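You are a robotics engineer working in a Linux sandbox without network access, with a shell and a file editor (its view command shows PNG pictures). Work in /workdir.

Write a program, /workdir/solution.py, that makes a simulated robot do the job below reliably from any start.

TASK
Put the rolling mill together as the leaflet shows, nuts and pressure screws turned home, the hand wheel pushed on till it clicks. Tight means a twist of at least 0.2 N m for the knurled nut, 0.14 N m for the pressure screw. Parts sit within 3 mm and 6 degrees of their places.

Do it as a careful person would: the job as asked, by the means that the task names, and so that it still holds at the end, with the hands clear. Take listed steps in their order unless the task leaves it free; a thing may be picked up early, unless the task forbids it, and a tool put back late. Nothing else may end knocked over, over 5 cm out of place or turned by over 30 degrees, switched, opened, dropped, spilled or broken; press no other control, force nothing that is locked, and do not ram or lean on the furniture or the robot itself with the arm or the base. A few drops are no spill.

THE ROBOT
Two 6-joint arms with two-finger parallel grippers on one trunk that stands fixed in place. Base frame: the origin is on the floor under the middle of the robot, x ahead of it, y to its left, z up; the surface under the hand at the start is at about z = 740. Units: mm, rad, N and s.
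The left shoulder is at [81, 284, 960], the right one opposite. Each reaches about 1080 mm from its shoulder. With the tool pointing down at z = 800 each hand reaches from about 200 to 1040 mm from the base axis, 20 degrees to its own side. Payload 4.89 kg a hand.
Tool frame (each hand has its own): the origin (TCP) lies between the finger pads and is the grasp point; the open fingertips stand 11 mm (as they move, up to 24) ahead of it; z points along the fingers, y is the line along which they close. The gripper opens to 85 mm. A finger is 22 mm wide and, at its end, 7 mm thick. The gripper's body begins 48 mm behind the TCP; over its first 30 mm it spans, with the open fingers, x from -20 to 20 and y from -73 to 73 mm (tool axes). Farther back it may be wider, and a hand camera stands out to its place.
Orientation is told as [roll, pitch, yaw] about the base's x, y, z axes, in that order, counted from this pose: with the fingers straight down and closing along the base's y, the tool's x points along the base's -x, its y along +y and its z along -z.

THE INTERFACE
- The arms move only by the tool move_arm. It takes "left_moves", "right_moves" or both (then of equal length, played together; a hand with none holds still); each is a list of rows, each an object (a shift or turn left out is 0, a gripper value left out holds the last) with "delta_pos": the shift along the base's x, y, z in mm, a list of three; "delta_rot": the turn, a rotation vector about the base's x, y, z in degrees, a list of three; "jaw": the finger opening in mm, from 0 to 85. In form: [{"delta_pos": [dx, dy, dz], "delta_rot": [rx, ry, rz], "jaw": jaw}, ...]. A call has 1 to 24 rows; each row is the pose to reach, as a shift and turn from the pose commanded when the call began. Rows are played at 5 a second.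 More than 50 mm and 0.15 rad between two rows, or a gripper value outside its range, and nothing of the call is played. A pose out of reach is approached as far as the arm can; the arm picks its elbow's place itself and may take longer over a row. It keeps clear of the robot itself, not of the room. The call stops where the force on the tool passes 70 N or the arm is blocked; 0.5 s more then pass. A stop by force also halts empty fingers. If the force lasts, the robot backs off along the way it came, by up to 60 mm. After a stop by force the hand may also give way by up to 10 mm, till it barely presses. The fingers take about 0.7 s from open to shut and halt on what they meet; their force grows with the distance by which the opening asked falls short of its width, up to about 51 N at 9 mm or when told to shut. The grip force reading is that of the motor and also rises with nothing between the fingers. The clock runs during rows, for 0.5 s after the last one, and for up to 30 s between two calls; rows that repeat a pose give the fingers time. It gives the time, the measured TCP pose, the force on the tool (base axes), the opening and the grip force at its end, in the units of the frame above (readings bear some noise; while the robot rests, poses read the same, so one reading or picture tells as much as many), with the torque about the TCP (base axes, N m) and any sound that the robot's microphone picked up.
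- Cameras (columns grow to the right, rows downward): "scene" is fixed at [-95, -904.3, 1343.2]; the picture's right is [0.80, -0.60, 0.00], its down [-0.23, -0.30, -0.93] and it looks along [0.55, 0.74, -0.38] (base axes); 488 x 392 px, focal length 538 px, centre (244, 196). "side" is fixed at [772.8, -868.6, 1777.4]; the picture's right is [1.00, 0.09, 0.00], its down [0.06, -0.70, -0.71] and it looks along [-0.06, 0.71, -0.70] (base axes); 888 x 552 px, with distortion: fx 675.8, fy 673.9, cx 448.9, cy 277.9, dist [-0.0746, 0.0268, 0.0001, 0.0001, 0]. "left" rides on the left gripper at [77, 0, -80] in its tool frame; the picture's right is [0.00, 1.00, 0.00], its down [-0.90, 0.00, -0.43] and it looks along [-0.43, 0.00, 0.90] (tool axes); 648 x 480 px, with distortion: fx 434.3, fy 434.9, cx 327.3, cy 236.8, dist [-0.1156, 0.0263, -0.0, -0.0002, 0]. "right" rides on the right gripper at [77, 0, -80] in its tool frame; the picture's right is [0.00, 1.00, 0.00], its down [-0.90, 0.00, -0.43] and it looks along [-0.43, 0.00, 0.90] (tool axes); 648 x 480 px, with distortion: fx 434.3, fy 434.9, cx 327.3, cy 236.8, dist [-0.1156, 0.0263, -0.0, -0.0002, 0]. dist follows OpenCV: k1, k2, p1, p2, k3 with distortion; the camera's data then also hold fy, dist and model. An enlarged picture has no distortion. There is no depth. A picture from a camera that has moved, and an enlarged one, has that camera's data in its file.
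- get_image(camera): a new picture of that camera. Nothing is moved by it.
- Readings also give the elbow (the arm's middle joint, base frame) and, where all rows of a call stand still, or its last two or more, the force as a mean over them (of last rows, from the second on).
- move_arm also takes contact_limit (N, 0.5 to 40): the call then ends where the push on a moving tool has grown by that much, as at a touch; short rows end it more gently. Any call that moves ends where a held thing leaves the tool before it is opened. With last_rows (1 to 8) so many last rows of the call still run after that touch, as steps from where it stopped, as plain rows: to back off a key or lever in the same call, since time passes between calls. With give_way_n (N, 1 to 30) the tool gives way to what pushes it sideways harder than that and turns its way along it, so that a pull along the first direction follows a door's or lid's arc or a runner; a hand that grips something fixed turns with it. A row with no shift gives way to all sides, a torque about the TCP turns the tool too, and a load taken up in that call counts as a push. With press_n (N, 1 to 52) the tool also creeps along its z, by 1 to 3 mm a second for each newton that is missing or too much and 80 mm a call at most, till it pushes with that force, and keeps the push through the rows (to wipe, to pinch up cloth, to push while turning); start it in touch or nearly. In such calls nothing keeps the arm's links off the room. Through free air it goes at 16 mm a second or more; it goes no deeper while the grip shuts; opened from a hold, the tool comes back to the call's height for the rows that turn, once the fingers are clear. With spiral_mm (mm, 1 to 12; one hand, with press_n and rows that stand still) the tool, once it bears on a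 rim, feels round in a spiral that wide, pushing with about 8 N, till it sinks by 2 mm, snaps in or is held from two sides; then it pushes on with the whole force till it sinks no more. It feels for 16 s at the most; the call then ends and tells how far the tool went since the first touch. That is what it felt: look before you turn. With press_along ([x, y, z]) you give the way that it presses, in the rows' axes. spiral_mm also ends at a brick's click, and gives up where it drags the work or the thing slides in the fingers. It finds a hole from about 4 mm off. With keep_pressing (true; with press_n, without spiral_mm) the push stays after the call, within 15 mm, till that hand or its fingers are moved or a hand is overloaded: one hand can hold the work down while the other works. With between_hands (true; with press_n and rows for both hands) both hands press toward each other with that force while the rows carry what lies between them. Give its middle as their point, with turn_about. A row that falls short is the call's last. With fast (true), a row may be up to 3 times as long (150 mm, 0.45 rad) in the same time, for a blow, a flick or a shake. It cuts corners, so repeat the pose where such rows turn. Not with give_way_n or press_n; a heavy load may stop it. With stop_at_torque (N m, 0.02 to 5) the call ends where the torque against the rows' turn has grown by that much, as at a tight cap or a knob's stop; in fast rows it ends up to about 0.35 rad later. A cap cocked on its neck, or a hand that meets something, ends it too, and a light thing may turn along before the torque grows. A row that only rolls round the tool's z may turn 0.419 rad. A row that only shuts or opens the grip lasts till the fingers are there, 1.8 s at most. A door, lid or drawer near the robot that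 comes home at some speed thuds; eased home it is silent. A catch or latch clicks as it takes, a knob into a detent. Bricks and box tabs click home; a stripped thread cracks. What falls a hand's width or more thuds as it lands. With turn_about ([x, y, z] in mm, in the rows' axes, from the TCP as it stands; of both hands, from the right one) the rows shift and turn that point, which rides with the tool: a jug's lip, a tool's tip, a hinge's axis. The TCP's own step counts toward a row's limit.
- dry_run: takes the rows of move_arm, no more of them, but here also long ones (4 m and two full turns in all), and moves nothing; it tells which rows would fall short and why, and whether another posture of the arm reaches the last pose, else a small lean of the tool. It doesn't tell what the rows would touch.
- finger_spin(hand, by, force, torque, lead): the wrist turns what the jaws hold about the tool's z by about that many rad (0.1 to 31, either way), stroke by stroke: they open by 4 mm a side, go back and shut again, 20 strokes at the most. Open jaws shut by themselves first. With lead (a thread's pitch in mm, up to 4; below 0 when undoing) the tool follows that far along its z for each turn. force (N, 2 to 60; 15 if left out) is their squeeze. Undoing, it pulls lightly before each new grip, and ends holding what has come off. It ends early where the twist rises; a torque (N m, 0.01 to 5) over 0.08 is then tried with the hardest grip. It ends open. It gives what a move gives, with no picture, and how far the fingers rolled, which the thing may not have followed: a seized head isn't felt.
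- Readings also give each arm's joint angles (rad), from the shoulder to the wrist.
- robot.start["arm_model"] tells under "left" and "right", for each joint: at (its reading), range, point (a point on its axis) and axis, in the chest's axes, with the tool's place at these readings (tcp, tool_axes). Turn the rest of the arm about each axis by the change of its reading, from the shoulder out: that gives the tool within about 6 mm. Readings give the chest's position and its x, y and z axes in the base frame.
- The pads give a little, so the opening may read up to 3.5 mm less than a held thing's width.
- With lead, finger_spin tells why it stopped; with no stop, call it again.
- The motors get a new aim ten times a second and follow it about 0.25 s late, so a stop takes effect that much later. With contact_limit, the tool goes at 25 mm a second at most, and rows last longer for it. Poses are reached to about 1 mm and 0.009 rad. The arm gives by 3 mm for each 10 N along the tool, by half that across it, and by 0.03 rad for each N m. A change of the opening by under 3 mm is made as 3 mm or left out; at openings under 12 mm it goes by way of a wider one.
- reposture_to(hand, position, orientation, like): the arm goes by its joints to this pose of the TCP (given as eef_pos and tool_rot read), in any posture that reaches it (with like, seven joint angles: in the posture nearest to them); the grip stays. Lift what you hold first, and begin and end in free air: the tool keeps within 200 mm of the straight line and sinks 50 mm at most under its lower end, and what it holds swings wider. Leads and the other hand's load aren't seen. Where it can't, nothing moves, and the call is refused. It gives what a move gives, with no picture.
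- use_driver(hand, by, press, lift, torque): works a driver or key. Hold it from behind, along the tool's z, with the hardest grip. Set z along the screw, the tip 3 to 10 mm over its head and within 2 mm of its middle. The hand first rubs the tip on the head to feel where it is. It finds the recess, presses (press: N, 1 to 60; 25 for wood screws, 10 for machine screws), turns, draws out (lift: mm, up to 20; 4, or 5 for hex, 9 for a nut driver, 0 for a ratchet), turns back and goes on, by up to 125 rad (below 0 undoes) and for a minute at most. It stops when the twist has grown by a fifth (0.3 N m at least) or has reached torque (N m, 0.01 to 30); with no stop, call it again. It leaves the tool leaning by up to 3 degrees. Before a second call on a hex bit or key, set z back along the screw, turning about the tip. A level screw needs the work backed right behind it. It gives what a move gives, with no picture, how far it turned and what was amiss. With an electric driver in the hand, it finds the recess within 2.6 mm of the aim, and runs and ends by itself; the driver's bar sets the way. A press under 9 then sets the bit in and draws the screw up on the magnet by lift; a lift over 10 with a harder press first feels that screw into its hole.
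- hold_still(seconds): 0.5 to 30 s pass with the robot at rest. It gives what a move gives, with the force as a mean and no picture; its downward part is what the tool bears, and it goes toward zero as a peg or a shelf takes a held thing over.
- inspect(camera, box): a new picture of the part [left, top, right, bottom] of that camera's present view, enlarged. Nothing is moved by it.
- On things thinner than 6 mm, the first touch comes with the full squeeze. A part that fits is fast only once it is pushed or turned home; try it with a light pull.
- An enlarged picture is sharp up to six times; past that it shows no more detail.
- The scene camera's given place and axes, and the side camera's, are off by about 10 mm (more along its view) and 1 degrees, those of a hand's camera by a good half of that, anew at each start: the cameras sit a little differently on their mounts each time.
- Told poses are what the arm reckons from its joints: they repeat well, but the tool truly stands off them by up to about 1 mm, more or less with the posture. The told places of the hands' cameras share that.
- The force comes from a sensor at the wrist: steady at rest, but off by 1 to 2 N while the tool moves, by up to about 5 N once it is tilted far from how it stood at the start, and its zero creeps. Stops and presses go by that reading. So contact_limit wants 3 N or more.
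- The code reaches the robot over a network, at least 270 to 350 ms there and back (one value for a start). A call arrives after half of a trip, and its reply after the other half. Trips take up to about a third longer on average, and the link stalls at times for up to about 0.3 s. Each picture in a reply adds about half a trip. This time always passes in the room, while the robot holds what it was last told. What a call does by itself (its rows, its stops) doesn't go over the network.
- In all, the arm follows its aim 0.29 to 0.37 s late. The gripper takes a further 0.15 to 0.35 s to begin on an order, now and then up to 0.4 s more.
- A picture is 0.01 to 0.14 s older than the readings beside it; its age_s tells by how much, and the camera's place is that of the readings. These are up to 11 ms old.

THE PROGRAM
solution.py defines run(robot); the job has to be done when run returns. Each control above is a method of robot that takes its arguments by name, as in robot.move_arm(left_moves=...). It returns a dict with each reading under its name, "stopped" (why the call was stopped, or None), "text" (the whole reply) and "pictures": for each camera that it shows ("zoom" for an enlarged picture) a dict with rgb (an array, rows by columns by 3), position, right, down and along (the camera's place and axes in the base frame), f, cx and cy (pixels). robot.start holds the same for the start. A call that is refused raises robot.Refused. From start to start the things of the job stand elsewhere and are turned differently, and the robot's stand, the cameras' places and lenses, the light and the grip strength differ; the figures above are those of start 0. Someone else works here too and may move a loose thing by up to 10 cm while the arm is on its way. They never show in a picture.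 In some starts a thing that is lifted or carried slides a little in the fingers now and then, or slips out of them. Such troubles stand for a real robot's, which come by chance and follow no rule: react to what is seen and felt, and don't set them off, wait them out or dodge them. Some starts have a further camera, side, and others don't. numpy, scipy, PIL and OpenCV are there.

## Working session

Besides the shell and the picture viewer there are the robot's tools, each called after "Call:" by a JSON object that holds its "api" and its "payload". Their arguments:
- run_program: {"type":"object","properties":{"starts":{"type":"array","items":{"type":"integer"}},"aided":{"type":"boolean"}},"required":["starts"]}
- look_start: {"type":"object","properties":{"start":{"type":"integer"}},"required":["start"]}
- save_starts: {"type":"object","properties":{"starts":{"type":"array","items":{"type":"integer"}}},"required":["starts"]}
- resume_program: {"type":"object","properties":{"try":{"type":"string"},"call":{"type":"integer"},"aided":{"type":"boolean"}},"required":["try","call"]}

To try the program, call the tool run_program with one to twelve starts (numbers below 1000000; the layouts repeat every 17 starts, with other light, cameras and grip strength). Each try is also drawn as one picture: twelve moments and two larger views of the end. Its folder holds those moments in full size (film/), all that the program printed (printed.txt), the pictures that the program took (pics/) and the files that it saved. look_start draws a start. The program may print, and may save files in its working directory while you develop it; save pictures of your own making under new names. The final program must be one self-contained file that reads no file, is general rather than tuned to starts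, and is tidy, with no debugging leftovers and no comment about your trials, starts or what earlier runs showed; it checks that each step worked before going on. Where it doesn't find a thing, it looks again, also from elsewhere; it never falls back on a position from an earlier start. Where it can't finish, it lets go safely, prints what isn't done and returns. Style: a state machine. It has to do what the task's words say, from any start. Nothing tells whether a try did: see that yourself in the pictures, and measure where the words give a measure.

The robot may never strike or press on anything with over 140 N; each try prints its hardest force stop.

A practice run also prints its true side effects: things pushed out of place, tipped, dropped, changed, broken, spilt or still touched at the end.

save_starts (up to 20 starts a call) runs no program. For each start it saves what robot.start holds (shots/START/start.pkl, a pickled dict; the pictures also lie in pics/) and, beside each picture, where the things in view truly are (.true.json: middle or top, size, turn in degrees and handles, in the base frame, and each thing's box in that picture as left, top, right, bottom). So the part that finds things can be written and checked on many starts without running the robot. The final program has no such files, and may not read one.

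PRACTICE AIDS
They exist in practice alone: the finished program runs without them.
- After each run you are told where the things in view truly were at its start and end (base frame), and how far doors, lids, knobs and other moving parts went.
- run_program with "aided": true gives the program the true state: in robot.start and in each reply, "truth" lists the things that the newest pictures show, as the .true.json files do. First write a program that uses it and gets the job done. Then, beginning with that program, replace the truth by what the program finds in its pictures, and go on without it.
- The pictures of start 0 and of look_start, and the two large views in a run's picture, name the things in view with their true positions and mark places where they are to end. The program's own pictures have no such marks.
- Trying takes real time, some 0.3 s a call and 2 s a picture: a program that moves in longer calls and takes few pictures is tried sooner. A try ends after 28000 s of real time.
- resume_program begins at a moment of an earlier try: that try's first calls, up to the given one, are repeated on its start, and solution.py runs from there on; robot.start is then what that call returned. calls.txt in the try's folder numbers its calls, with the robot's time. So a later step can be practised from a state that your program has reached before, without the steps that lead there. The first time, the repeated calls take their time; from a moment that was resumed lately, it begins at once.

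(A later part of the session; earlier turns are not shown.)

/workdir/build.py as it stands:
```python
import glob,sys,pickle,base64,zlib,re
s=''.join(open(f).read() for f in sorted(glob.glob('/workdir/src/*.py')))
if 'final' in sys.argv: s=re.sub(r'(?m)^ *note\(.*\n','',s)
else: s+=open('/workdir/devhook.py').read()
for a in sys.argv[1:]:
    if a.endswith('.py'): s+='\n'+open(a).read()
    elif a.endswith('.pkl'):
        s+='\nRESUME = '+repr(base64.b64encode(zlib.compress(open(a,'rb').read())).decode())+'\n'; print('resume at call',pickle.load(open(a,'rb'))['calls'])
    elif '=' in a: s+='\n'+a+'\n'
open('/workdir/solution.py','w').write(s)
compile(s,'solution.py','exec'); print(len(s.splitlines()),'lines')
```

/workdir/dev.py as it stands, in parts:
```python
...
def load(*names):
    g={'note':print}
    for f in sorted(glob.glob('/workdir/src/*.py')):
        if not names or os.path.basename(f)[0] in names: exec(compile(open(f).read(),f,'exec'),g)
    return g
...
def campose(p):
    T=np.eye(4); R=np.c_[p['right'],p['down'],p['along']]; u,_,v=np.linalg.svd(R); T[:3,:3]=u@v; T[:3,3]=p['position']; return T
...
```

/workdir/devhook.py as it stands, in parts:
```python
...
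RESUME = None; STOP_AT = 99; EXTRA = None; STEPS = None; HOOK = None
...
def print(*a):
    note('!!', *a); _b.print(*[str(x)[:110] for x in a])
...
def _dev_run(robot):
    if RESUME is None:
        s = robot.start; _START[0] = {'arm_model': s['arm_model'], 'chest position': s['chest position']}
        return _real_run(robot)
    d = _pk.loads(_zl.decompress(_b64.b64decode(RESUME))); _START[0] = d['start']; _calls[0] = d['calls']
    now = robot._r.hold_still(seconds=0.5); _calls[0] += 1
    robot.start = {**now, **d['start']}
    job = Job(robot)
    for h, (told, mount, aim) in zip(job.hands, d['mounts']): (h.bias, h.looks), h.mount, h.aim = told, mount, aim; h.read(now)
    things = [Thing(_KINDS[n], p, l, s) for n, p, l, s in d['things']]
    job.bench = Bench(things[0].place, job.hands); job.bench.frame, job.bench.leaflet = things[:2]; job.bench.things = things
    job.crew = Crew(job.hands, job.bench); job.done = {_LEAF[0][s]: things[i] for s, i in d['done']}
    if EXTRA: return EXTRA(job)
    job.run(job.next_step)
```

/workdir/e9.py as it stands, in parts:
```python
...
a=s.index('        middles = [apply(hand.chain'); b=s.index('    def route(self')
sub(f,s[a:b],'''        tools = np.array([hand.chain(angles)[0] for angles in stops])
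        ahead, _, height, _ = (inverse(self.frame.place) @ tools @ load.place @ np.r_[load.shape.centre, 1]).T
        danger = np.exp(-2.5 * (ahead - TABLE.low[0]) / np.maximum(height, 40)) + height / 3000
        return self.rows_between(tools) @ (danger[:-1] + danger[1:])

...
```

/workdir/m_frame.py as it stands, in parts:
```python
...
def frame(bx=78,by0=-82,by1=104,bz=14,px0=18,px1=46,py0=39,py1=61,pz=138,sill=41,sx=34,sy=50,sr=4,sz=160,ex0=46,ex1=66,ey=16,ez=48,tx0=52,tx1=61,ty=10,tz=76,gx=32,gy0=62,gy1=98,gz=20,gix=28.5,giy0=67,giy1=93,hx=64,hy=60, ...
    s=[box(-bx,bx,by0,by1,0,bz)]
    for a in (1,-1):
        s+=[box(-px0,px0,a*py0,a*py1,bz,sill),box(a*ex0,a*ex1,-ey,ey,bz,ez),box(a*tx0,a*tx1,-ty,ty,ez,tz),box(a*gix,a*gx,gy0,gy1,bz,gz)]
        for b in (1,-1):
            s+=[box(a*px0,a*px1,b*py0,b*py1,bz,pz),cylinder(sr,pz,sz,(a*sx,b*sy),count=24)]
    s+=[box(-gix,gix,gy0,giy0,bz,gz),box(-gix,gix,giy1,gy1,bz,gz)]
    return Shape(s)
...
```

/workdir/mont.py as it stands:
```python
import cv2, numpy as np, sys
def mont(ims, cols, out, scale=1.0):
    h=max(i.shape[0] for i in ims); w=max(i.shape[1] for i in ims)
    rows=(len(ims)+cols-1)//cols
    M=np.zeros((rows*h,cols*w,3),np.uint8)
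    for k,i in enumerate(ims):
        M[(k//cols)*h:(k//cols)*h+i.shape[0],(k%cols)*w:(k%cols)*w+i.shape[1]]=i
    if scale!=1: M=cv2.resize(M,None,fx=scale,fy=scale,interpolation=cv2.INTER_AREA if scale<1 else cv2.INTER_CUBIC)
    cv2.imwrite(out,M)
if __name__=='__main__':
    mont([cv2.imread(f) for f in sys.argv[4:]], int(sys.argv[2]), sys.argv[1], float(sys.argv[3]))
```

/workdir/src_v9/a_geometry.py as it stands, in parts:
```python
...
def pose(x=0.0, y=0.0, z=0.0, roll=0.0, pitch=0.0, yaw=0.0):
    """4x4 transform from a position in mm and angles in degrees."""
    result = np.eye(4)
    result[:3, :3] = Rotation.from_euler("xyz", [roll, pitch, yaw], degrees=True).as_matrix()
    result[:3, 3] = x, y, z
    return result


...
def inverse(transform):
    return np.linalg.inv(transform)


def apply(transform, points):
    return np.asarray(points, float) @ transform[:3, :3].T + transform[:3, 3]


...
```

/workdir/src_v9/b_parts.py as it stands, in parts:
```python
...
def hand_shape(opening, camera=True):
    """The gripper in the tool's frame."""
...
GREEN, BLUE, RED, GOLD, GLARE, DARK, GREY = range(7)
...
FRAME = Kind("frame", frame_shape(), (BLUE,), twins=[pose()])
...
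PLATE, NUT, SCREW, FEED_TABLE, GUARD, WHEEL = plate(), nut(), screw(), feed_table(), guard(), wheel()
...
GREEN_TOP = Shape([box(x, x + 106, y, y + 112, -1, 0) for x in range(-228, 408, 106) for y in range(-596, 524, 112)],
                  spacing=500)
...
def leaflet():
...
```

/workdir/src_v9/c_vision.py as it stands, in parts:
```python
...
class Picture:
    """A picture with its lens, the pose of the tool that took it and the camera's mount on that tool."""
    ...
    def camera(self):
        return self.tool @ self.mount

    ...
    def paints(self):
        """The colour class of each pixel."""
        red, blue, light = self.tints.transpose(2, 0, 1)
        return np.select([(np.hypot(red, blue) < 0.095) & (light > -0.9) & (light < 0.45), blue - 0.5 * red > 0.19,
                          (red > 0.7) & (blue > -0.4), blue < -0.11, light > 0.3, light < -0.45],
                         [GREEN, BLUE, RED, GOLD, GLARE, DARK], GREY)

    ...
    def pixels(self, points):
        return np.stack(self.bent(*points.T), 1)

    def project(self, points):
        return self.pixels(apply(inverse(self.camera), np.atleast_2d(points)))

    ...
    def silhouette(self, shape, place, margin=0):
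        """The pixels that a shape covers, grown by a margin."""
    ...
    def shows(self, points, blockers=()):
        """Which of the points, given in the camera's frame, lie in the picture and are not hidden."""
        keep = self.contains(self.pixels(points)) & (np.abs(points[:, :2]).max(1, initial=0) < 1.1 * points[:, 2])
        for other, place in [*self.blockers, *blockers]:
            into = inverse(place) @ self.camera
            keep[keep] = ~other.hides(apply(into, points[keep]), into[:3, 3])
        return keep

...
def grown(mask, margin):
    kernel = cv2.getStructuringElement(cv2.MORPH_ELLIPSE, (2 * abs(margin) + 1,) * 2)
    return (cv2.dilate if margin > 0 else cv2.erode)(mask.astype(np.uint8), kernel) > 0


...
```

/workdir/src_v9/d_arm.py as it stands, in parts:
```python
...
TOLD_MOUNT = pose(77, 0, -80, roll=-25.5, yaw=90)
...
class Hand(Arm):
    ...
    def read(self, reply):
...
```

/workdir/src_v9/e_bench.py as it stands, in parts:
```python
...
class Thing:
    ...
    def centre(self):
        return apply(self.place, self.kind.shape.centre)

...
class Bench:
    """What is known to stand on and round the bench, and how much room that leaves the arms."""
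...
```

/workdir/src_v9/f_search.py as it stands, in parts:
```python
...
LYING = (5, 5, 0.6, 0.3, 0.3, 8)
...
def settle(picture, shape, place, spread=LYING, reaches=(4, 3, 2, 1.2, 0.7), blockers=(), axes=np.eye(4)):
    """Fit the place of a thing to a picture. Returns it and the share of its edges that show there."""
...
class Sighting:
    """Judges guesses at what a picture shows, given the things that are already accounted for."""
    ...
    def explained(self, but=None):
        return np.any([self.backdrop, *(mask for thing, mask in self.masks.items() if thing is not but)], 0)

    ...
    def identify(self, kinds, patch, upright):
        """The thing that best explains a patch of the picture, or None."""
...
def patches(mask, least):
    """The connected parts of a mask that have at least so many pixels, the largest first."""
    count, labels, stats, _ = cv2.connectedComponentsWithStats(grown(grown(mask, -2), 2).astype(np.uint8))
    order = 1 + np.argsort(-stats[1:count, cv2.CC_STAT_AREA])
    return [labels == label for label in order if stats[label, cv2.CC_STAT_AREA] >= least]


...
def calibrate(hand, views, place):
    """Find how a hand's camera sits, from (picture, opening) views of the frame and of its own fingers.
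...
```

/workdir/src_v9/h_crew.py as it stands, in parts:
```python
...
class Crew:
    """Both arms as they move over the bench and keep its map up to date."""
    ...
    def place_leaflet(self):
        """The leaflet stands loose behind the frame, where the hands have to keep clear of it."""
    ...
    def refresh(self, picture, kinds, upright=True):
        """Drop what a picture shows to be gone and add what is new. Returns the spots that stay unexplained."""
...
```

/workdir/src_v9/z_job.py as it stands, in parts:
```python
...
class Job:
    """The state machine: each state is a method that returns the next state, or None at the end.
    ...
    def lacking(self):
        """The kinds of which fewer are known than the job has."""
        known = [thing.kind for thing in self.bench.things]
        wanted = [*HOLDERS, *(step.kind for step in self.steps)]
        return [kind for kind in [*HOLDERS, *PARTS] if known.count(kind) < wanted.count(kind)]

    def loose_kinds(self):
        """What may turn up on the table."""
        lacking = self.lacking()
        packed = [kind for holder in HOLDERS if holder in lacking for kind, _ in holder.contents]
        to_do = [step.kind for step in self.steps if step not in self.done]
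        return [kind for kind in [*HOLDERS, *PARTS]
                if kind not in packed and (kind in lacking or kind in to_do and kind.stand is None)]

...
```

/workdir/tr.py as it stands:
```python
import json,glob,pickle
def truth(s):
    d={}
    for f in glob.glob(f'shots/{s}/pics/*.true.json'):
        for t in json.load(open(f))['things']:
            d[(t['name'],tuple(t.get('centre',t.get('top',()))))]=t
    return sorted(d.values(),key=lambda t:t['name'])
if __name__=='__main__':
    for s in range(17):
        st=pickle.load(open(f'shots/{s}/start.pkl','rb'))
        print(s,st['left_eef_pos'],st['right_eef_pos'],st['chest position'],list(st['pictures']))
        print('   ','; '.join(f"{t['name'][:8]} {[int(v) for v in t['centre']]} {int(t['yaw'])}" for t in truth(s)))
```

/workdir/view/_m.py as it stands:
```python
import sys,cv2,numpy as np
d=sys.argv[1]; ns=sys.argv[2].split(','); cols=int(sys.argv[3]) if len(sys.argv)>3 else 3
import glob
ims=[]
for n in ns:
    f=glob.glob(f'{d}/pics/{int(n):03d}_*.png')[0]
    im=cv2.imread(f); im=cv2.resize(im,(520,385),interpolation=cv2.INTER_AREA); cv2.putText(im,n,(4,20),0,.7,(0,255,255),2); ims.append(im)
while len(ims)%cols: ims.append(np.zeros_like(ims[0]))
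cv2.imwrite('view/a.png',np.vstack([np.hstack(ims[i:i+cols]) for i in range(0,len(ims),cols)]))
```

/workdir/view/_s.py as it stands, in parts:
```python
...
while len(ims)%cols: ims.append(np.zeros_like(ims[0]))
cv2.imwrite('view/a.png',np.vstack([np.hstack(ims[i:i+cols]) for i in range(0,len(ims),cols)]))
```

View /workdir/runs/053_start416/film.png

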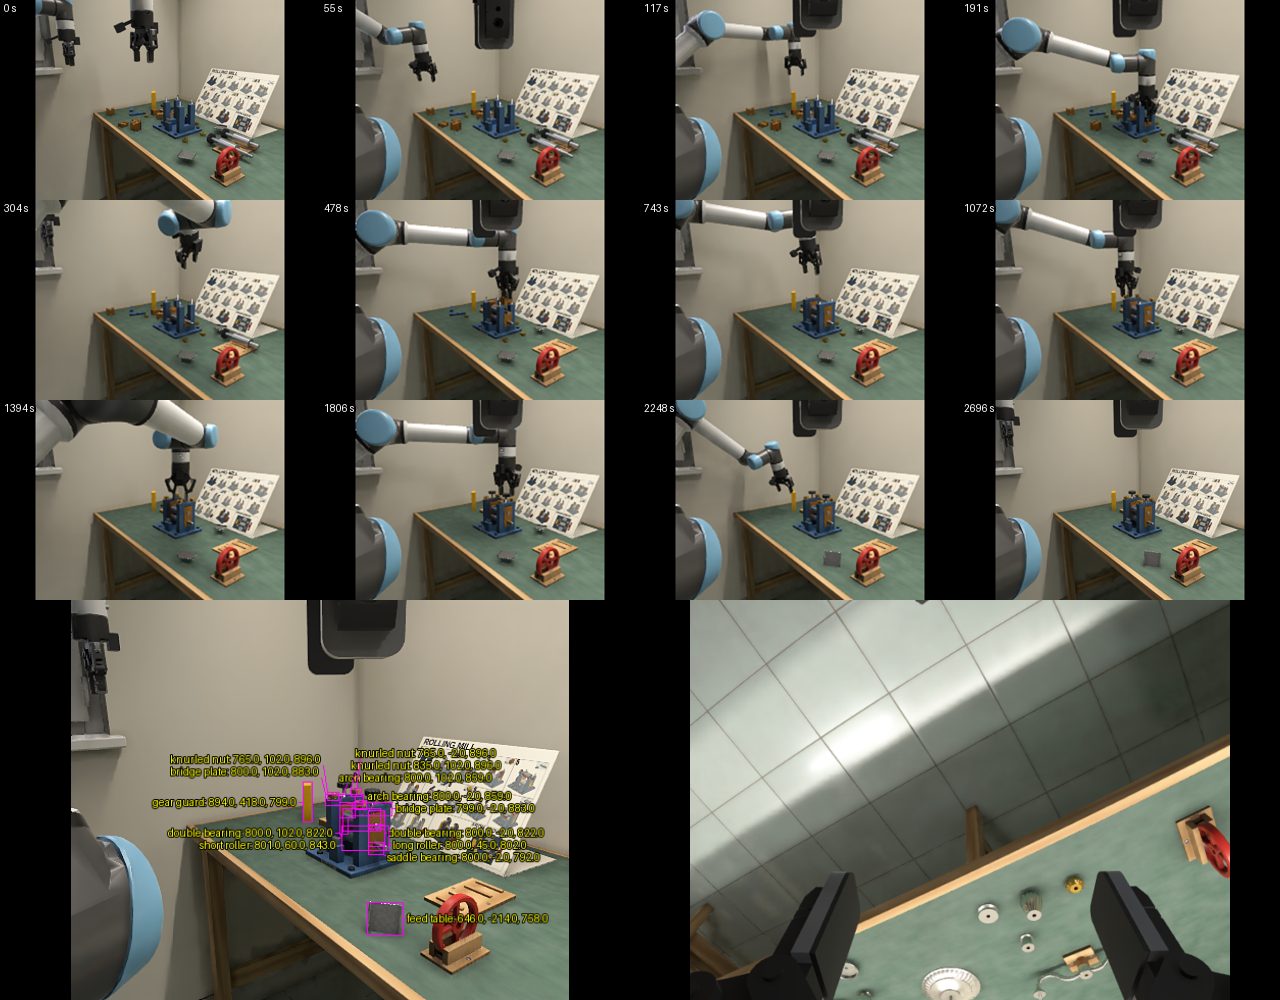

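```bash
cd /workdir && cat > rp.py <<'EOF'
# offline replay helpers for final-build runs: calibrated pictures from runs/X/pics
from dev import *
import json
from types import SimpleNamespace as NS
def raw(run,n):
    f=glob.glob(f'{run}/pics/{n:03d}_[lr]*.png')[0]; d=json.load(open(f[:-3]+'json')); d['rgb']=cv2.imread(f)[:,:,::-1].copy(); return d,f.split('_')[-1][:-4]
def numbers(run): return sorted({int(os.path.basename(f)[:3]) for f in glob.glob(f'{run}/pics/*_[lr]*.png')})
def pic(run,n,mounts,opening=85):
    d,side=raw(run,n); tool=campose(d)@inverse(TOLD_MOUNT)
    return Picture(d,tool,mounts[side],[(hand_shape(opening,False),tool)])
def cal(run,frame,right,left):
    out={}
    for side,ns in (('right',right),('left',left)):
        views=[(pic(run,n,{side:TOLD_MOUNT},o),o) for n,o in zip(ns,(85,55,28,45))]
        out[side],frame,s=calibrate(NS(mount=TOLD_MOUNT),views,frame); print(side,frame[:3,3],s)
    return out,frame
EOF
python3 - <<'EOF'
from rp import *
r='runs/053_start416'
for n in numbers(r)[:14]:
    d,s=raw(r,n); print(n,s,np.round(d['position']),end=' | ')
print()
for n in numbers(r):
    if n<480: continue
    d,s=raw(r,n); T=campose(d); p=apply(inverse(T),[646,-214,758])
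    if p[2]>0 and abs(p[0]/p[2])<.6 and abs(p[1]/p[2])<.45: print(n,s[0],int(p[2]),(int(327+434*p[0]/p[2]),int(237+434*p[1]/p[2])),end='; ')
EOF
```

```text
0 left [ 329.  386. 1144.] | 1 left [ 329.  386. 1144.] | 2 right [ 480.  -51. 1172.] | 6 right [ 610.  -41. 1204.] | 8 right [ 591.   75. 1049.] | 11 right [ 738.  -65. 1087.] | 14 right [ 648.   75. 1087.] | 16 right [ 676.  163. 1087.] | 22 left [ 591.   74. 1049.] | 24 left [ 737.  -65. 1087.] | 27 left [ 737.   57. 1119.] | 29 left [ 738.  215. 1087.] | 32 left [ 697.   49. 1247.] | 35 left [ 514.  375. 1031.] | 
494 r 317 (445, 202); 499 l 222 (266, 224); 501 l 237 (277, 266); 503 l 211 (301, 188); 539 l 224 (305, 394); 556 r 323 (304, 228); 558 r 314 (317, 210); 576 r 373 (411, 293); 581 l 222 (267, 223); 583 l 237 (276, 265); 585 l 211 (301, 187); 595 r 346 (319, 266); 597 r 345 (297, 265); 608 l 439 (195, 387); 615 r 279 (348, 130); 620 l 222 (265, 222); 622 l 237 (275, 265); 624 l 211 (302, 187); 626 l 232 (361, 218); 628 l 225 (338, 200); 630 l 241 (356, 244); 640 r 335 (301, 249); 642 r 328 (286, 229); 660 r 317 (446, 199); 665 l 222 (266, 223); 667 l 237 (277, 265); 669 l 211 (302, 187); 678 r 323 (306, 227); 680 r 314 (317, 209); 699 r 374 (411, 293); 704 l 222 (266, 223); 706 l 237 (276, 265); 708 l 210 (301, 187); 717 r 346 (319, 266); 719 r 346 (297, 266); 730 l 439 (196, 387); 737 r 279 (348, 129); 743 l 222 (266, 221); 745 l 237 (276, 264); 747 l 210 (301, 189); 749 l 232 (368, 219); 751 l 224 (345, 194); 753 l 243 (362, 249); 
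```

```bash
cd /workdir && python3 - <<'EOF'
from rp import *
r='runs/053_start416'
mounts,frame=cal(r,pose(800,50,740),(8,11,14,16),(22,24,27,29)); pickle.dump((mounts,frame),open('/tmp/c416.pkl','wb'))
ims=[]
for n in (556,576,595,499,501,503):
    p=pic(r,n,mounts); x,y=p.project(np.array([[646,-214,758.]]))[0].astype(int); h=int(22000/np.linalg.norm(p.camera[:3,3]-(646,-214,758)))
    im=cv2.resize(p.rgb[max(y-h,0):y+h,max(x-h,0):x+h],(300,300),interpolation=cv2.INTER_CUBIC)
    pal=np.array([(0,120,0),(0,0,255),(255,0,0),(220,170,0),(255,255,255),(20,20,20),(128,128,128)],np.uint8)
    pm=cv2.resize(pal[p.paints][max(y-h,0):y+h,max(x-h,0):x+h],(150,150),interpolation=cv2.INTER_NEAREST)
    ims.append(np.hstack([im,np.vstack([pm,np.zeros_like(pm)])]))
    s=Sighting(p,frame[2,3],[Thing(FRAME,frame)],~p.silhouette(GREEN_TOP,frame))
    patch=[q for q in patches((p.paints!=GREEN)&~s.explained(),100) if q[y-5:y+5,x-5:x+5].any()]
    t=patch and s.identify([FEED_TABLE],patch[0],False)
    print(n,t and (round(t.score,2),t.centre.round(),t.place[2,:3].round(2)))
cv2.imwrite('view/a.png',np.vstack([np.hstack(ims[:3]),np.hstack(ims[3:])])[:,:,::-1])
print([r[2,:3].round(2) for r in FEED_TABLE.rests])
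EOF
```

```text
right [799.74  50.1  738.92] 0.7114980653273757
left [799.46  49.63 739.31] 0.7525703852311805
556 None
576 None
595 (np.float64(0.35), array([ 645., -214.,  757.]), array([-0.88,  0.  ,  0.47]))
499 (np.float64(0.44), array([ 646., -215.,  757.]), array([-0.88, -0.  ,  0.47]))
501 (np.float64(0.38), array([ 645., -215.,  757.]), array([-0.88, -0.  ,  0.47]))
503 (np.float64(0.32), array([ 646., -214.,  757.]), array([-0.88,  0.  ,  0.47]))
[array([0., 0., 1.]), array([-0.,  0., -1.]), array([-0.  , -0.9 ,  0.44]), array([-0.88,  0.  ,  0.47])]
```

View /workdir/view/a.png

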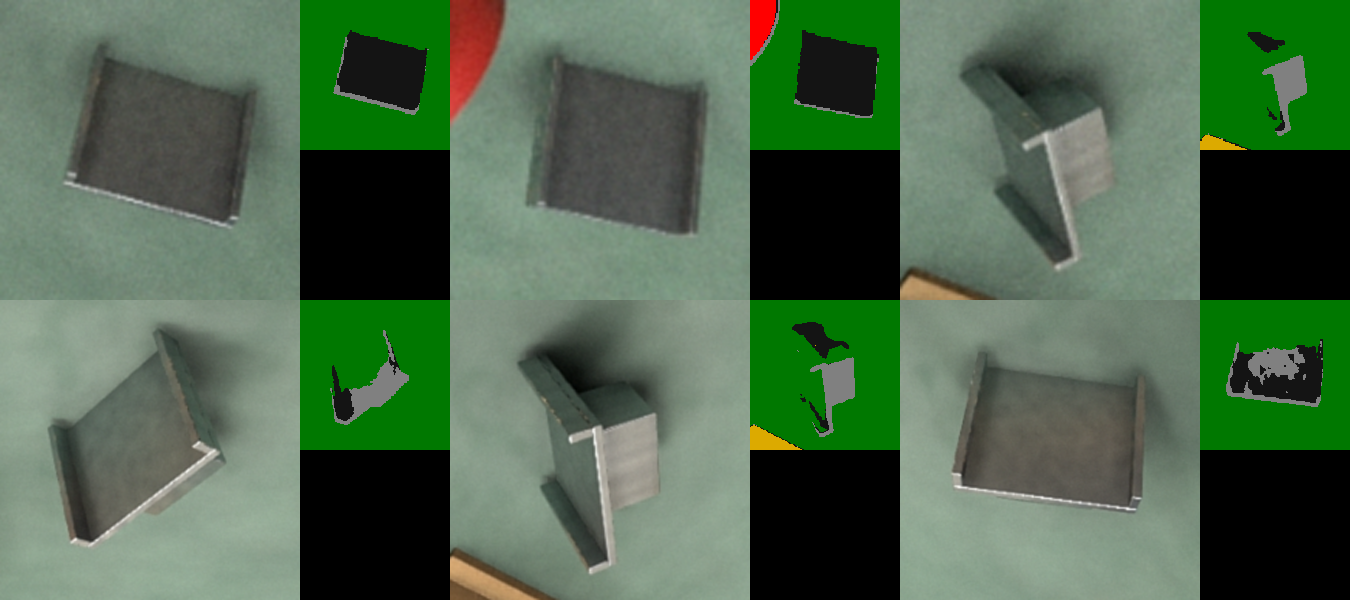

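```bash
cd /workdir && python3 - <<'EOF'
from rp import *
r='runs/053_start416'
mounts,frame=pickle.load(open('/tmp/c416.pkl','rb'))
p=pic(r,499,mounts); s=Sighting(p,frame[2,3],[Thing(FRAME,frame)],~p.silhouette(GREEN_TOP,frame))
x,y=p.project(np.array([[646,-214,758.]]))[0].astype(int)
true=s.identify([FEED_TABLE],[q for q in patches((p.paints!=GREEN)&~s.explained(),100) if q[y-5:y+5,x-5:x+5].any()][0],False).place
pickle.dump(true,open('/tmp/t416.pkl','wb'))
for n in (494,499,501,503,539,556,576,595,608,615,626,628,630,640):
    p=pic(r,n,mounts); s=Sighting(p,frame[2,3],[Thing(FRAME,frame)],~p.silhouette(GREEN_TOP,frame))
    pl,sup=settle(p,FEED_TABLE.shape,true,LYING)
    pts=apply(inverse(p.camera)@pl,FEED_TABLE.shape.core); sh=p.shows(pts,[]); xx,yy=np.round(p.pixels(pts[sh])).astype(int).T
    c=np.bincount(p.paints[yy,xx],minlength=7)/max(len(xx),1)
    cov=p.silhouette(FEED_TABLE.shape,pl); ring=grown(cov,6)&~grown(cov,3); rc=np.bincount(p.paints[ring],minlength=7)/ring.sum()
    print(n,'sup %.2f shown %.2f grey %.2f dark %.2f green %.2f ring grey %.2f dark %.2f'%(sup,sh.mean(),c[GREY]+c[GLARE],c[DARK],c[GREEN],rc[GREY]+rc[GLARE],rc[DARK]))
EOF
grep -n "def paints" -A22 src/c_vision.py
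```

```text
494 sup 0.74 shown 1.00 grey 0.06 dark 0.88 green 0.07 ring grey 0.00 dark 0.00
499 sup 0.77 shown 1.00 grey 0.52 dark 0.07 green 0.41 ring grey 0.00 dark 0.00
501 sup 0.71 shown 1.00 grey 0.48 dark 0.03 green 0.48 ring grey 0.00 dark 0.13
503 sup 0.80 shown 1.00 grey 0.36 dark 0.58 green 0.06 ring grey 0.00 dark 0.00
539 sup 0.82 shown 1.00 grey 0.61 dark 0.15 green 0.24 ring grey 0.00 dark 0.22
556 sup 0.77 shown 1.00 grey 0.03 dark 0.94 green 0.03 ring grey 0.00 dark 0.00
576 sup 0.70 shown 1.00 grey 0.00 dark 0.93 green 0.07 ring grey 0.00 dark 0.00
595 sup 0.73 shown 1.00 grey 0.44 dark 0.00 green 0.56 ring grey 0.00 dark 0.06
608 sup 0.77 shown 1.00 grey 0.55 dark 0.11 green 0.34 ring grey 0.01 dark 0.08
615 sup 0.65 shown 1.00 grey 0.40 dark 0.03 green 0.57 ring grey 0.00 dark 0.02
626 sup 0.75 shown 1.00 grey 0.36 dark 0.50 green 0.14 ring grey 0.00 dark 0.00
628 sup 0.67 shown 1.00 grey 0.34 dark 0.04 green 0.62 ring grey 0.00 dark 0.08
630 sup 0.79 shown 1.00 grey 0.03 dark 0.95 green 0.02 ring grey 0.00 dark 0.00
640 sup 0.73 shown 1.00 grey 0.50 dark 0.13 green 0.37 ring grey 0.00 dark 0.00
54:    def paints(self):
55-        """The colour class of each pixel."""
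56-        red, blue, light = self.tints.transpose(2, 0, 1)
57-        return np.select([(np.hypot(red, blue) < 0.095) & (light > -0.9) & (light < 0.45), blue - 0.5 * red > 0.19,
58-                          (red > 0.7) & (blue > -0.4), blue < -0.11, light > 0.3, light < -0.45],
59-                         [GREEN, BLUE, RED, GOLD, GLARE, DARK], GREY)
60-
61-    def bent(self, x, y, z):
62-        """Columns and rows of points whose coordinates in the camera's frame are given."""
63-        depth = np.maximum(z, 1.0)
64-        x, y = x / depth, y / depth
65-        square = np.minimum(x * x + y * y, 2.0)
66-        gain = 1 + square * (self.lens[0] + self.lens[1] * square)
67-        return x * gain * self.focal[0] + self.centre[0], y * gain * self.focal[1] + self.centre[1]
68-
69-    def pixels(self, points):
70-        return np.stack(self.bent(*points.T), 1)
71-
72-    def project(self, points):
73-        return self.pixels(apply(inverse(self.camera), np.atleast_2d(points)))
74-
75-    def rays(self, pixels):
76-        """Directions, in base axes, in which the pixels look."""
```

View /workdir/runs/053_start420/film.png

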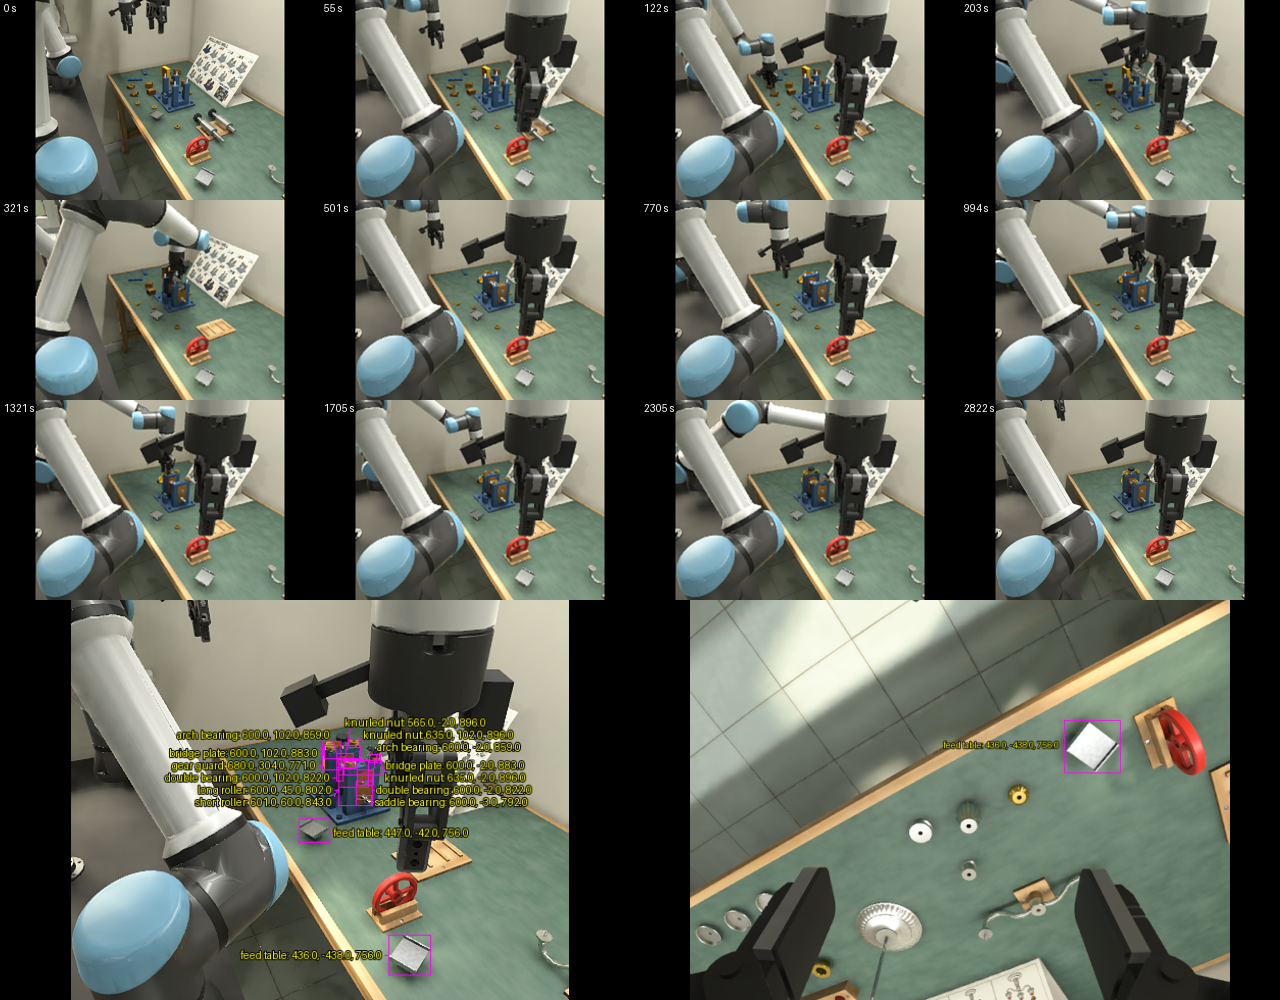

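```bash
cd /workdir && python3 - <<'EOF'
from rp import *
r='runs/053_start420'
t={}
for l in open(r+'/calls.txt'):
    a=l.split(); t[int(a[0])]=(a[1],a[3])
for n in numbers(r):
    d,s=raw(r,n); T=campose(d); p=apply(inverse(T),[680,304,770])
    if 0<p[2]<330 and abs(p[0]/p[2])<.45 and abs(p[1]/p[2])<.4: print(f"{n}{s[0]}@{float(t[n][0]) if n in t else 0:.0f}s/{int(p[2])}",end=' ')
print([ (k,v[0]) for k,v in t.items() if v[1]=='finger_spin'][::3])
EOF
```

```text
40l@100s/299 60l@148s/329 250l@580s/177 253l@590s/124 263l@613s/322 278l@636s/177 288l@663s/323 303l@695s/168 306l@702s/113 322l@741s/147 345l@799s/177 355l@816s/323 370l@844s/178 379l@861s/323 394l@1053s/177 397l@1056s/123 415l@1242s/159 510l@1775s/178 513l@1782s/123 522l@1964s/323 538l@2008s/209 540l@2011s/222 542l@2016s/186 545l@2021s/242 547l@2025s/232 549l@2028s/245 551l@2037s/203 553l@2041s/252 556l@2049s/223 570l@2091s/177 573l@2095s/122 597l@2142s/227 599l@2146s/327 601l@2149s/326 607l@2168s/301 623l@2208s/232 625l@2211s/234 627l@2215s/223 630l@2222s/223 633l@2227s/172 642l@2244s/311 645l@2248s/252 680l@2353s/300 709l@2417s/299 715l@2429s/257 717l@2432s/264 719l@2435s/240 735l@2468s/224 737l@2472s/232 739l@2475s/222 779l@2575s/299 784l@2587s/305 786l@2592s/269 788l@2596s/254 790l@2602s/247 793l@2605s/255 795l@2609s/217 797l@2613s/197 821l@2674s/281 850l@2739s/299 869l@2781s/264 871l@2788s/233 873l@2798s/278 876l@2810s/254 878l@2813s/237 880l@2817s/207 892l@0s/300 921l@0s/299 925l@0s/304 927l@0s/268 929l@0s/259 931l@0s/248 946l@0s/195 948l@0s/204 950l@0s/213 [(380, '929.1'), (405, '1133.4'), (423, '1320.9'), (441, '1517.8'), (520, '1860.2')]
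```

```bash
cd /workdir && python3 view/_m.py runs/053_start420 510,522,540,570,597,625 3
```

```text
(no output)
```

View /workdir/view/a.png

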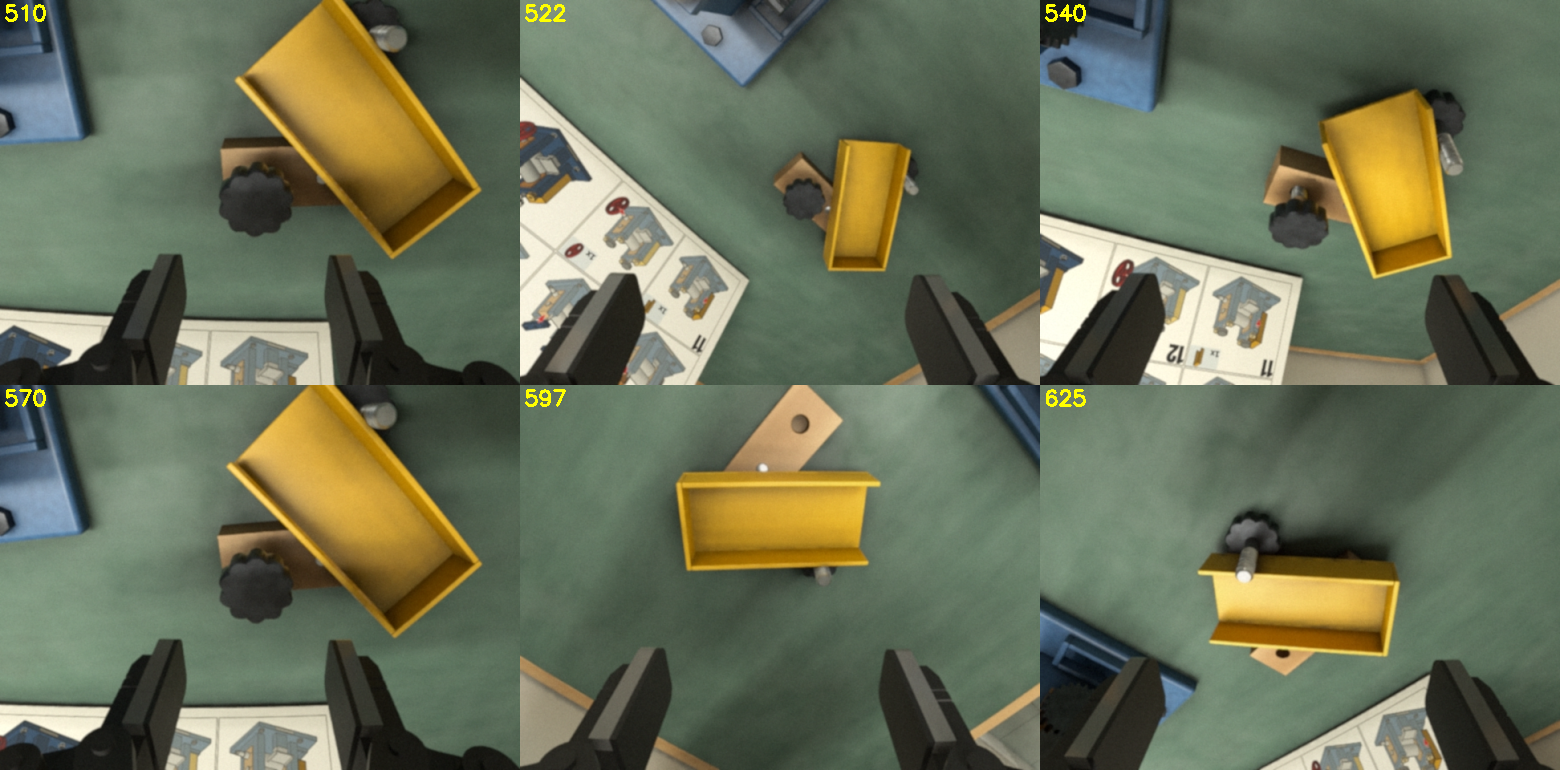

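```bash
cd /workdir && python3 build.py
```

```text
2555 lines
```

Call:
{"api": "run_program", "payload": {"starts": [420]}}

```text
start 420: the program ran to its end; ended at 2015 s after 470 calls; force stops 0; side effects: none; picture: runs/054_start420/film.png
truly, at the start (base frame, mm): saddle bearing middle [425.0, 221.0, 750.0], turned -122.0 degrees; saddle bearing middle [437.0, 316.0, 750.0], turned -65.0 degrees; double bearing middle [750.0, 194.0, 760.0], turned -55.0 degrees; double bearing middle [797.0, 368.0, 760.0], turned -99.0 degrees; arch bearing middle [519.0, 191.0, 756.0], turned -83.0 degrees; arch bearing middle [542.0, 276.0, 756.0], turned -120.0 degrees; long roller middle [607.0, -240.0, 768.0], turned 0.0 degrees; short roller middle [693.0, -224.0, 768.0], turned -180.0 degrees; bridge plate middle [601.0, 500.0, 746.0], turned 170.0 degrees; bridge plate middle [501.0, 411.0, 746.0], turned -112.0 degrees; feed table middle [447.0, -42.0, 756.0], turned 110.0 degrees; feed table middle [436.0, -438.0, 756.0], turned -153.0 degrees; gear guard middle [653.0, 261.0, 799.0], turned -172.0 degrees; knurled nut middle [720.0, 88.0, 747.0], turned 27.0 degrees; knurled nut middle [406.0, 115.0, 747.0], turned -24.0 degrees; knurled nut middle [498.0, -151.0, 747.0], turned 116.0 degrees
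truly, at the end (base frame, mm): saddle bearing middle [600.0, -2.0, 792.0], turned -90.0 degrees; saddle bearing middle [600.0, 102.0, 792.0], turned -90.0 degrees; double bearing middle [600.0, -2.0, 822.0], turned -90.0 degrees; double bearing middle [600.0, 102.0, 822.0], turned -90.0 degrees; arch bearing middle [600.0, 102.0, 859.0], turned -90.0 degrees; arch bearing middle [600.0, -2.0, 859.0], turned -90.0 degrees; long roller middle [600.0, 46.0, 802.0], turned 0.0 degrees; short roller middle [600.0, 61.0, 843.0], turned 180.0 degrees; bridge plate middle [599.0, -2.0, 883.0], turned 90.0 degrees; bridge plate middle [600.0, 101.0, 883.0], turned -90.0 degrees; feed table middle [662.0, 50.0, 812.0], turned 90.0 degrees; feed table middle [538.0, 50.0, 812.0], turned -91.0 degrees; gear guard middle [600.0, 135.0, 813.0], turned -90.0 degrees; knurled nut middle [565.0, -2.0, 896.0], turned 8.0 degrees; knurled nut middle [635.0, 102.0, 896.0], turned -3.0 degrees; knurled nut middle [565.0, 102.0, 896.0], turned 152.0 degrees
Setback: the left arm was stopped on its way: stopped in row 5 (left hand): the held thing left the tool; the 
Setback: the fingers missed the arch bearing
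Setback: the feed table did not come up
The rolling mill is put together.
```

```bash
cd /workdir && export OMP_NUM_THREADS=1 OPENBLAS_NUM_THREADS=1; sed -n '515,545p' runs/053_start420/calls.txt | awk '{printf "%s:%s:%s ",$1,$2,substr($4,1,4)}'; echo; grep -n finger_spin runs/053_start416/calls.txt | tail -1; sed -n '395,440p' runs/053_start416/calls.txt | awk '{printf "%s:%s:%s ",$1,$2,substr($4,1,4)}'; echo; python3 - <<'EOF'
from rp import *
r='runs/053_start420'
for n in numbers(r)[:14]:
    d,s=raw(r,n); print(n,s[0],np.round(d['position']),end=' | ')
EOF
```

```text
515:1785.3:move 516:1785.7:get_ 517:1787.3:move 518:1787.7:get_ 519:1789.8:move 520:1860.2:fing 521:1927.7:fing 522:1964.4:fing 523:1966.0:move 524:1967.5:move 525:1970.0:move 526:1970.4:get_ 527:1975.6:move 528:1981.6:move 529:1982.1:get_ 530:1985.2:move 531:1985.5:get_ 532:1992.8:move 533:1993.2:get_ 534:1999.6:move 535:2000.0:get_ 536:2003.3:move 537:2003.6:get_ 538:2008.1:move 539:2008.5:get_ 540:2011.4:move 541:2011.8:get_ 542:2015.6:move 543:2016.0:get_ 544:2020.3:move 545:2020.7:get_ 
400:400 1910.1 s finger_spin
395:1736.7:move 396:1737.8:move 397:1739.3:move 398:1805.8:fing 399:1872.9:fing 400:1910.1:fing 401:1911.7:move 402:1913.0:move 403:1916.1:move 404:1916.5:get_ 405:1922.0:move 406:1922.3:get_ 407:1926.1:move 408:1928.4:move 409:1928.8:get_ 410:1930.6:move 411:1933.9:move 412:1939.6:move 413:1943.6:move 414:1944.0:get_ 415:1946.1:move 416:1946.5:get_ 417:1951.5:move 418:1954.3:move 419:1954.6:get_ 420:1959.2:move 421:1959.6:get_ 422:1963.3:move 423:1963.6:get_ 424:1966.5:move 425:1966.9:get_ 426:1969.5:move 427:1969.8:get_ 428:1973.0:move 429:1973.4:get_ 430:1978.7:move 431:1983.7:move 432:1984.0:get_ 433:1987.2:move 434:1987.6:get_ 435:1991.4:move 436:1996.0:move 437:1996.3:get_ 438:2000.8:move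 439:2001.1:get_ 440:2003.7:move 
0 l [ 399.  423. 1144.] | 1 l [ 399.  423. 1144.] | 2 r [ 396.   17. 1231.] | 6 r [ 414.  -39. 1205.] | 8 r [ 391.   67. 1048.] | 11 r [ 537.  -73. 1087.] | 14 r [ 535.   66. 1118.] | 16 r [ 538.  207. 1087.] | 20 l [ 391.   66. 1049.] | 23 l [ 538.  -73. 1087.] | 25 l [ 535.   67. 1118.] | 28 l [ 536.  207. 1087.] | 30 l [ 498.   50. 1248.] | 33 l [ 335.  431. 1055.] | 
```

Call:
{"api": "save_starts", "payload": {"starts": [416,420]}}

```text
shots/416: start.pkl, pics/000_scene.true.json, pics/000_right.true.json, pics/000_left.true.json, pics/000_side.true.json
shots/420: start.pkl, pics/000_scene.true.json, pics/000_right.true.json, pics/000_left.true.json, pics/000_side.true.json
```

```bash
cd /workdir && export OMP_NUM_THREADS=1 OPENBLAS_NUM_THREADS=1; cat > mkres.py <<'EOF'
# craft a RESUME pickle for a final-build run: mkres.py run start call ndone fx fy "r pics" "l pics" [kinds to drop from the map]
from rp import *
run,start,call,nd,fx,fy=sys.argv[1],*map(int,sys.argv[2:7]); R,L=[tuple(map(int,a.split(','))) for a in sys.argv[7:9]]
mounts,frame=cal(run,pose(fx,fy,740),R,L)
bench=Bench(frame,[]); crew=Crew([],bench); steps=leaflet()
job=NS(bench=bench,steps=steps,done={}); job.lacking=lambda:Job.lacking(job)
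ns=[n for n in numbers(run) if n>L[-1]]
crew.glance=lambda *a,**k:pic(run,ns[0],mounts); crew.place_leaflet()
for n in ns[1:9]: crew.refresh(pic(run,n,mounts),Job.loose_kinds(job))
print('lacking',[k.name for k in job.lacking()])
done=[]
for i,s in enumerate(steps[:nd]):
    old=[t for t in bench.things if t.loose and t.kind is s.kind]
    if old: bench.things.remove(old[0])
    bench.things.append(Thing(s.kind,frame@s.seat,False))
bench.things=[t for t in bench.things if not(t.loose and t.kind.name in sys.argv[9:])]
done=[(i,len(bench.things)-nd+i) for i in range(nd)]
st=pickle.load(open(f'shots/{start}/start.pkl','rb'))
pickle.dump(dict(things=[(t.kind.name,t.place,t.loose,t.score) for t in bench.things],done=done,calls=call,mounts=[((np.zeros(3),0),mounts[s],None) for s in ('left','right')],start={k:st[k] for k in ('arm_model','chest position')}),open(f'/tmp/r{start}.pkl','wb'))
print([(t.kind.name,t.centre.round().tolist(),round(t.score,2)) for t in bench.things[2:-nd]])
EOF
python3 - <<'EOF'
import re
s=open('devhook.py').read()
s=s.replace("h.mount, h.aim = told, mount, aim; h.read(now)","h.mount, h.aim = told, mount, aim; h.read(now); h.aim = h.tool if aim is None else aim")
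open('devhook.py','w').write(s)
EOF
python3 mkres.py runs/053_start420 420 526 15 600 50 8,11,14,16 20,23,25,28 "pressure screw" "gear guard"; python3 mkres.py runs/053_start416 416 419 17 800 50 8,11,14,16 22,24,27,29 "feed table"; python3 build.py /tmp/r420.pkl
```

```text
right [599.26  50.47 738.15] 0.7165203560545155
left [599.66  50.06 739.87] 0.6733678592536427
leaflet [221.48  43.41   1.67] -2.8298218292009207 0.7065268031349821
lacking ['screw block', 'pressure screw', 'gear guard']
[('feed table', [447.0, -42.0, 756.0], np.float64(0.68)), ('roller cradle', [649.0, -234.0, 746.0], np.float64(0.66)), ('wheel stand', [479.0, -334.0, 754.0], np.float64(0.6)), ('hand wheel', [479.0, -331.0, 792.0], np.float64(0.6)), ('feed table', [435.0, -437.0, 756.0], np.float64(0.65))]
right [799.74  50.1  738.92] 0.7114980653273758
left [799.46  49.63 739.31] 0.7523227116634114
leaflet [209.77 -57.18  -1.13] -4.396369913196533 0.673434071533033
lacking ['saddle bearing']
[('screw block', [905.0, 290.0, 749.0], np.float64(0.7)), ('gear guard', [894.0, 418.0, 799.0], np.float64(0.96)), ('roller cradle', [850.0, -235.0, 745.0], np.float64(0.66)), ('wheel stand', [680.0, -335.0, 754.0], np.float64(0.64)), ('hand wheel', [680.0, -339.0, 791.0], np.float64(0.64))]
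resume at call 526
2557 lines
```

Call:
{"api": "resume_program", "payload": {"try": "053_start420", "call": 526}}

```text
start 420: the program ran to its end; ended at 3078 s after 438 calls; force stops 0; side effects: none; picture: runs/056_start420/film.png
truly, at the start (base frame, mm): saddle bearing middle [425.0, 221.0, 750.0], turned -122.0 degrees; saddle bearing middle [437.0, 316.0, 750.0], turned -65.0 degrees; double bearing middle [750.0, 194.0, 760.0], turned -55.0 degrees; double bearing middle [797.0, 368.0, 760.0], turned -99.0 degrees; arch bearing middle [519.0, 191.0, 756.0], turned -83.0 degrees; arch bearing middle [542.0, 276.0, 756.0], turned -120.0 degrees; long roller middle [607.0, -240.0, 768.0], turned 0.0 degrees; short roller middle [693.0, -224.0, 768.0], turned -180.0 degrees; bridge plate middle [601.0, 500.0, 746.0], turned 170.0 degrees; bridge plate middle [501.0, 411.0, 746.0], turned -112.0 degrees; feed table middle [447.0, -42.0, 756.0], turned 110.0 degrees; feed table middle [436.0, -438.0, 756.0], turned -153.0 degrees; gear guard middle [653.0, 261.0, 799.0], turned -172.0 degrees; knurled nut middle [720.0, 88.0, 747.0], turned 27.0 degrees; knurled nut middle [406.0, 115.0, 747.0], turned -24.0 degrees; knurled nut middle [498.0, -151.0, 747.0], turned 116.0 degrees
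truly, at the end (base frame, mm): saddle bearing middle [600.0, -2.0, 792.0], turned -90.0 degrees; saddle bearing middle [600.0, 102.0, 792.0], turned -90.0 degrees; double bearing middle [600.0, -2.0, 822.0], turned -90.0 degrees; double bearing middle [600.0, 102.0, 822.0], turned -90.0 degrees; arch bearing middle [600.0, -3.0, 859.0], turned -90.0 degrees; arch bearing middle [600.0, 102.0, 859.0], turned -90.0 degrees; long roller middle [600.0, 46.0, 802.0], turned 0.0 degrees; short roller middle [600.0, 61.0, 843.0], turned 180.0 degrees; bridge plate middle [600.0, -2.0, 883.0], turned 91.0 degrees; bridge plate middle [600.0, 102.0, 883.0], turned 91.0 degrees; feed table middle [447.0, -42.0, 756.0], turned 110.0 degrees; feed table middle [436.0, -438.0, 756.0], turned -153.0 degrees; gear guard middle [676.0, 304.0, 770.0], turned 180.0 degrees; knurled nut middle [635.0, 102.0, 896.0], turned -13.0 degrees; knurled nut middle [635.0, -2.0, 896.0], turned 3.0 degrees; knurled nut middle [565.0, -2.0, 896.0], turned 137.0 degrees
Setback: the gear guard is not seen where it was
Setback: the pressure screw is not in its seat
Setback: the pressure screw did not reach the table
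Setback: the pressure screw is not seen where it was
Setback: no way is found to take the pressure screw
Setback: no way is found to take the pressure screw
Setback: no way is found to take the pressure screw
Not done: pressure screw, feed table, feed table, gear guard, hand wheel
```

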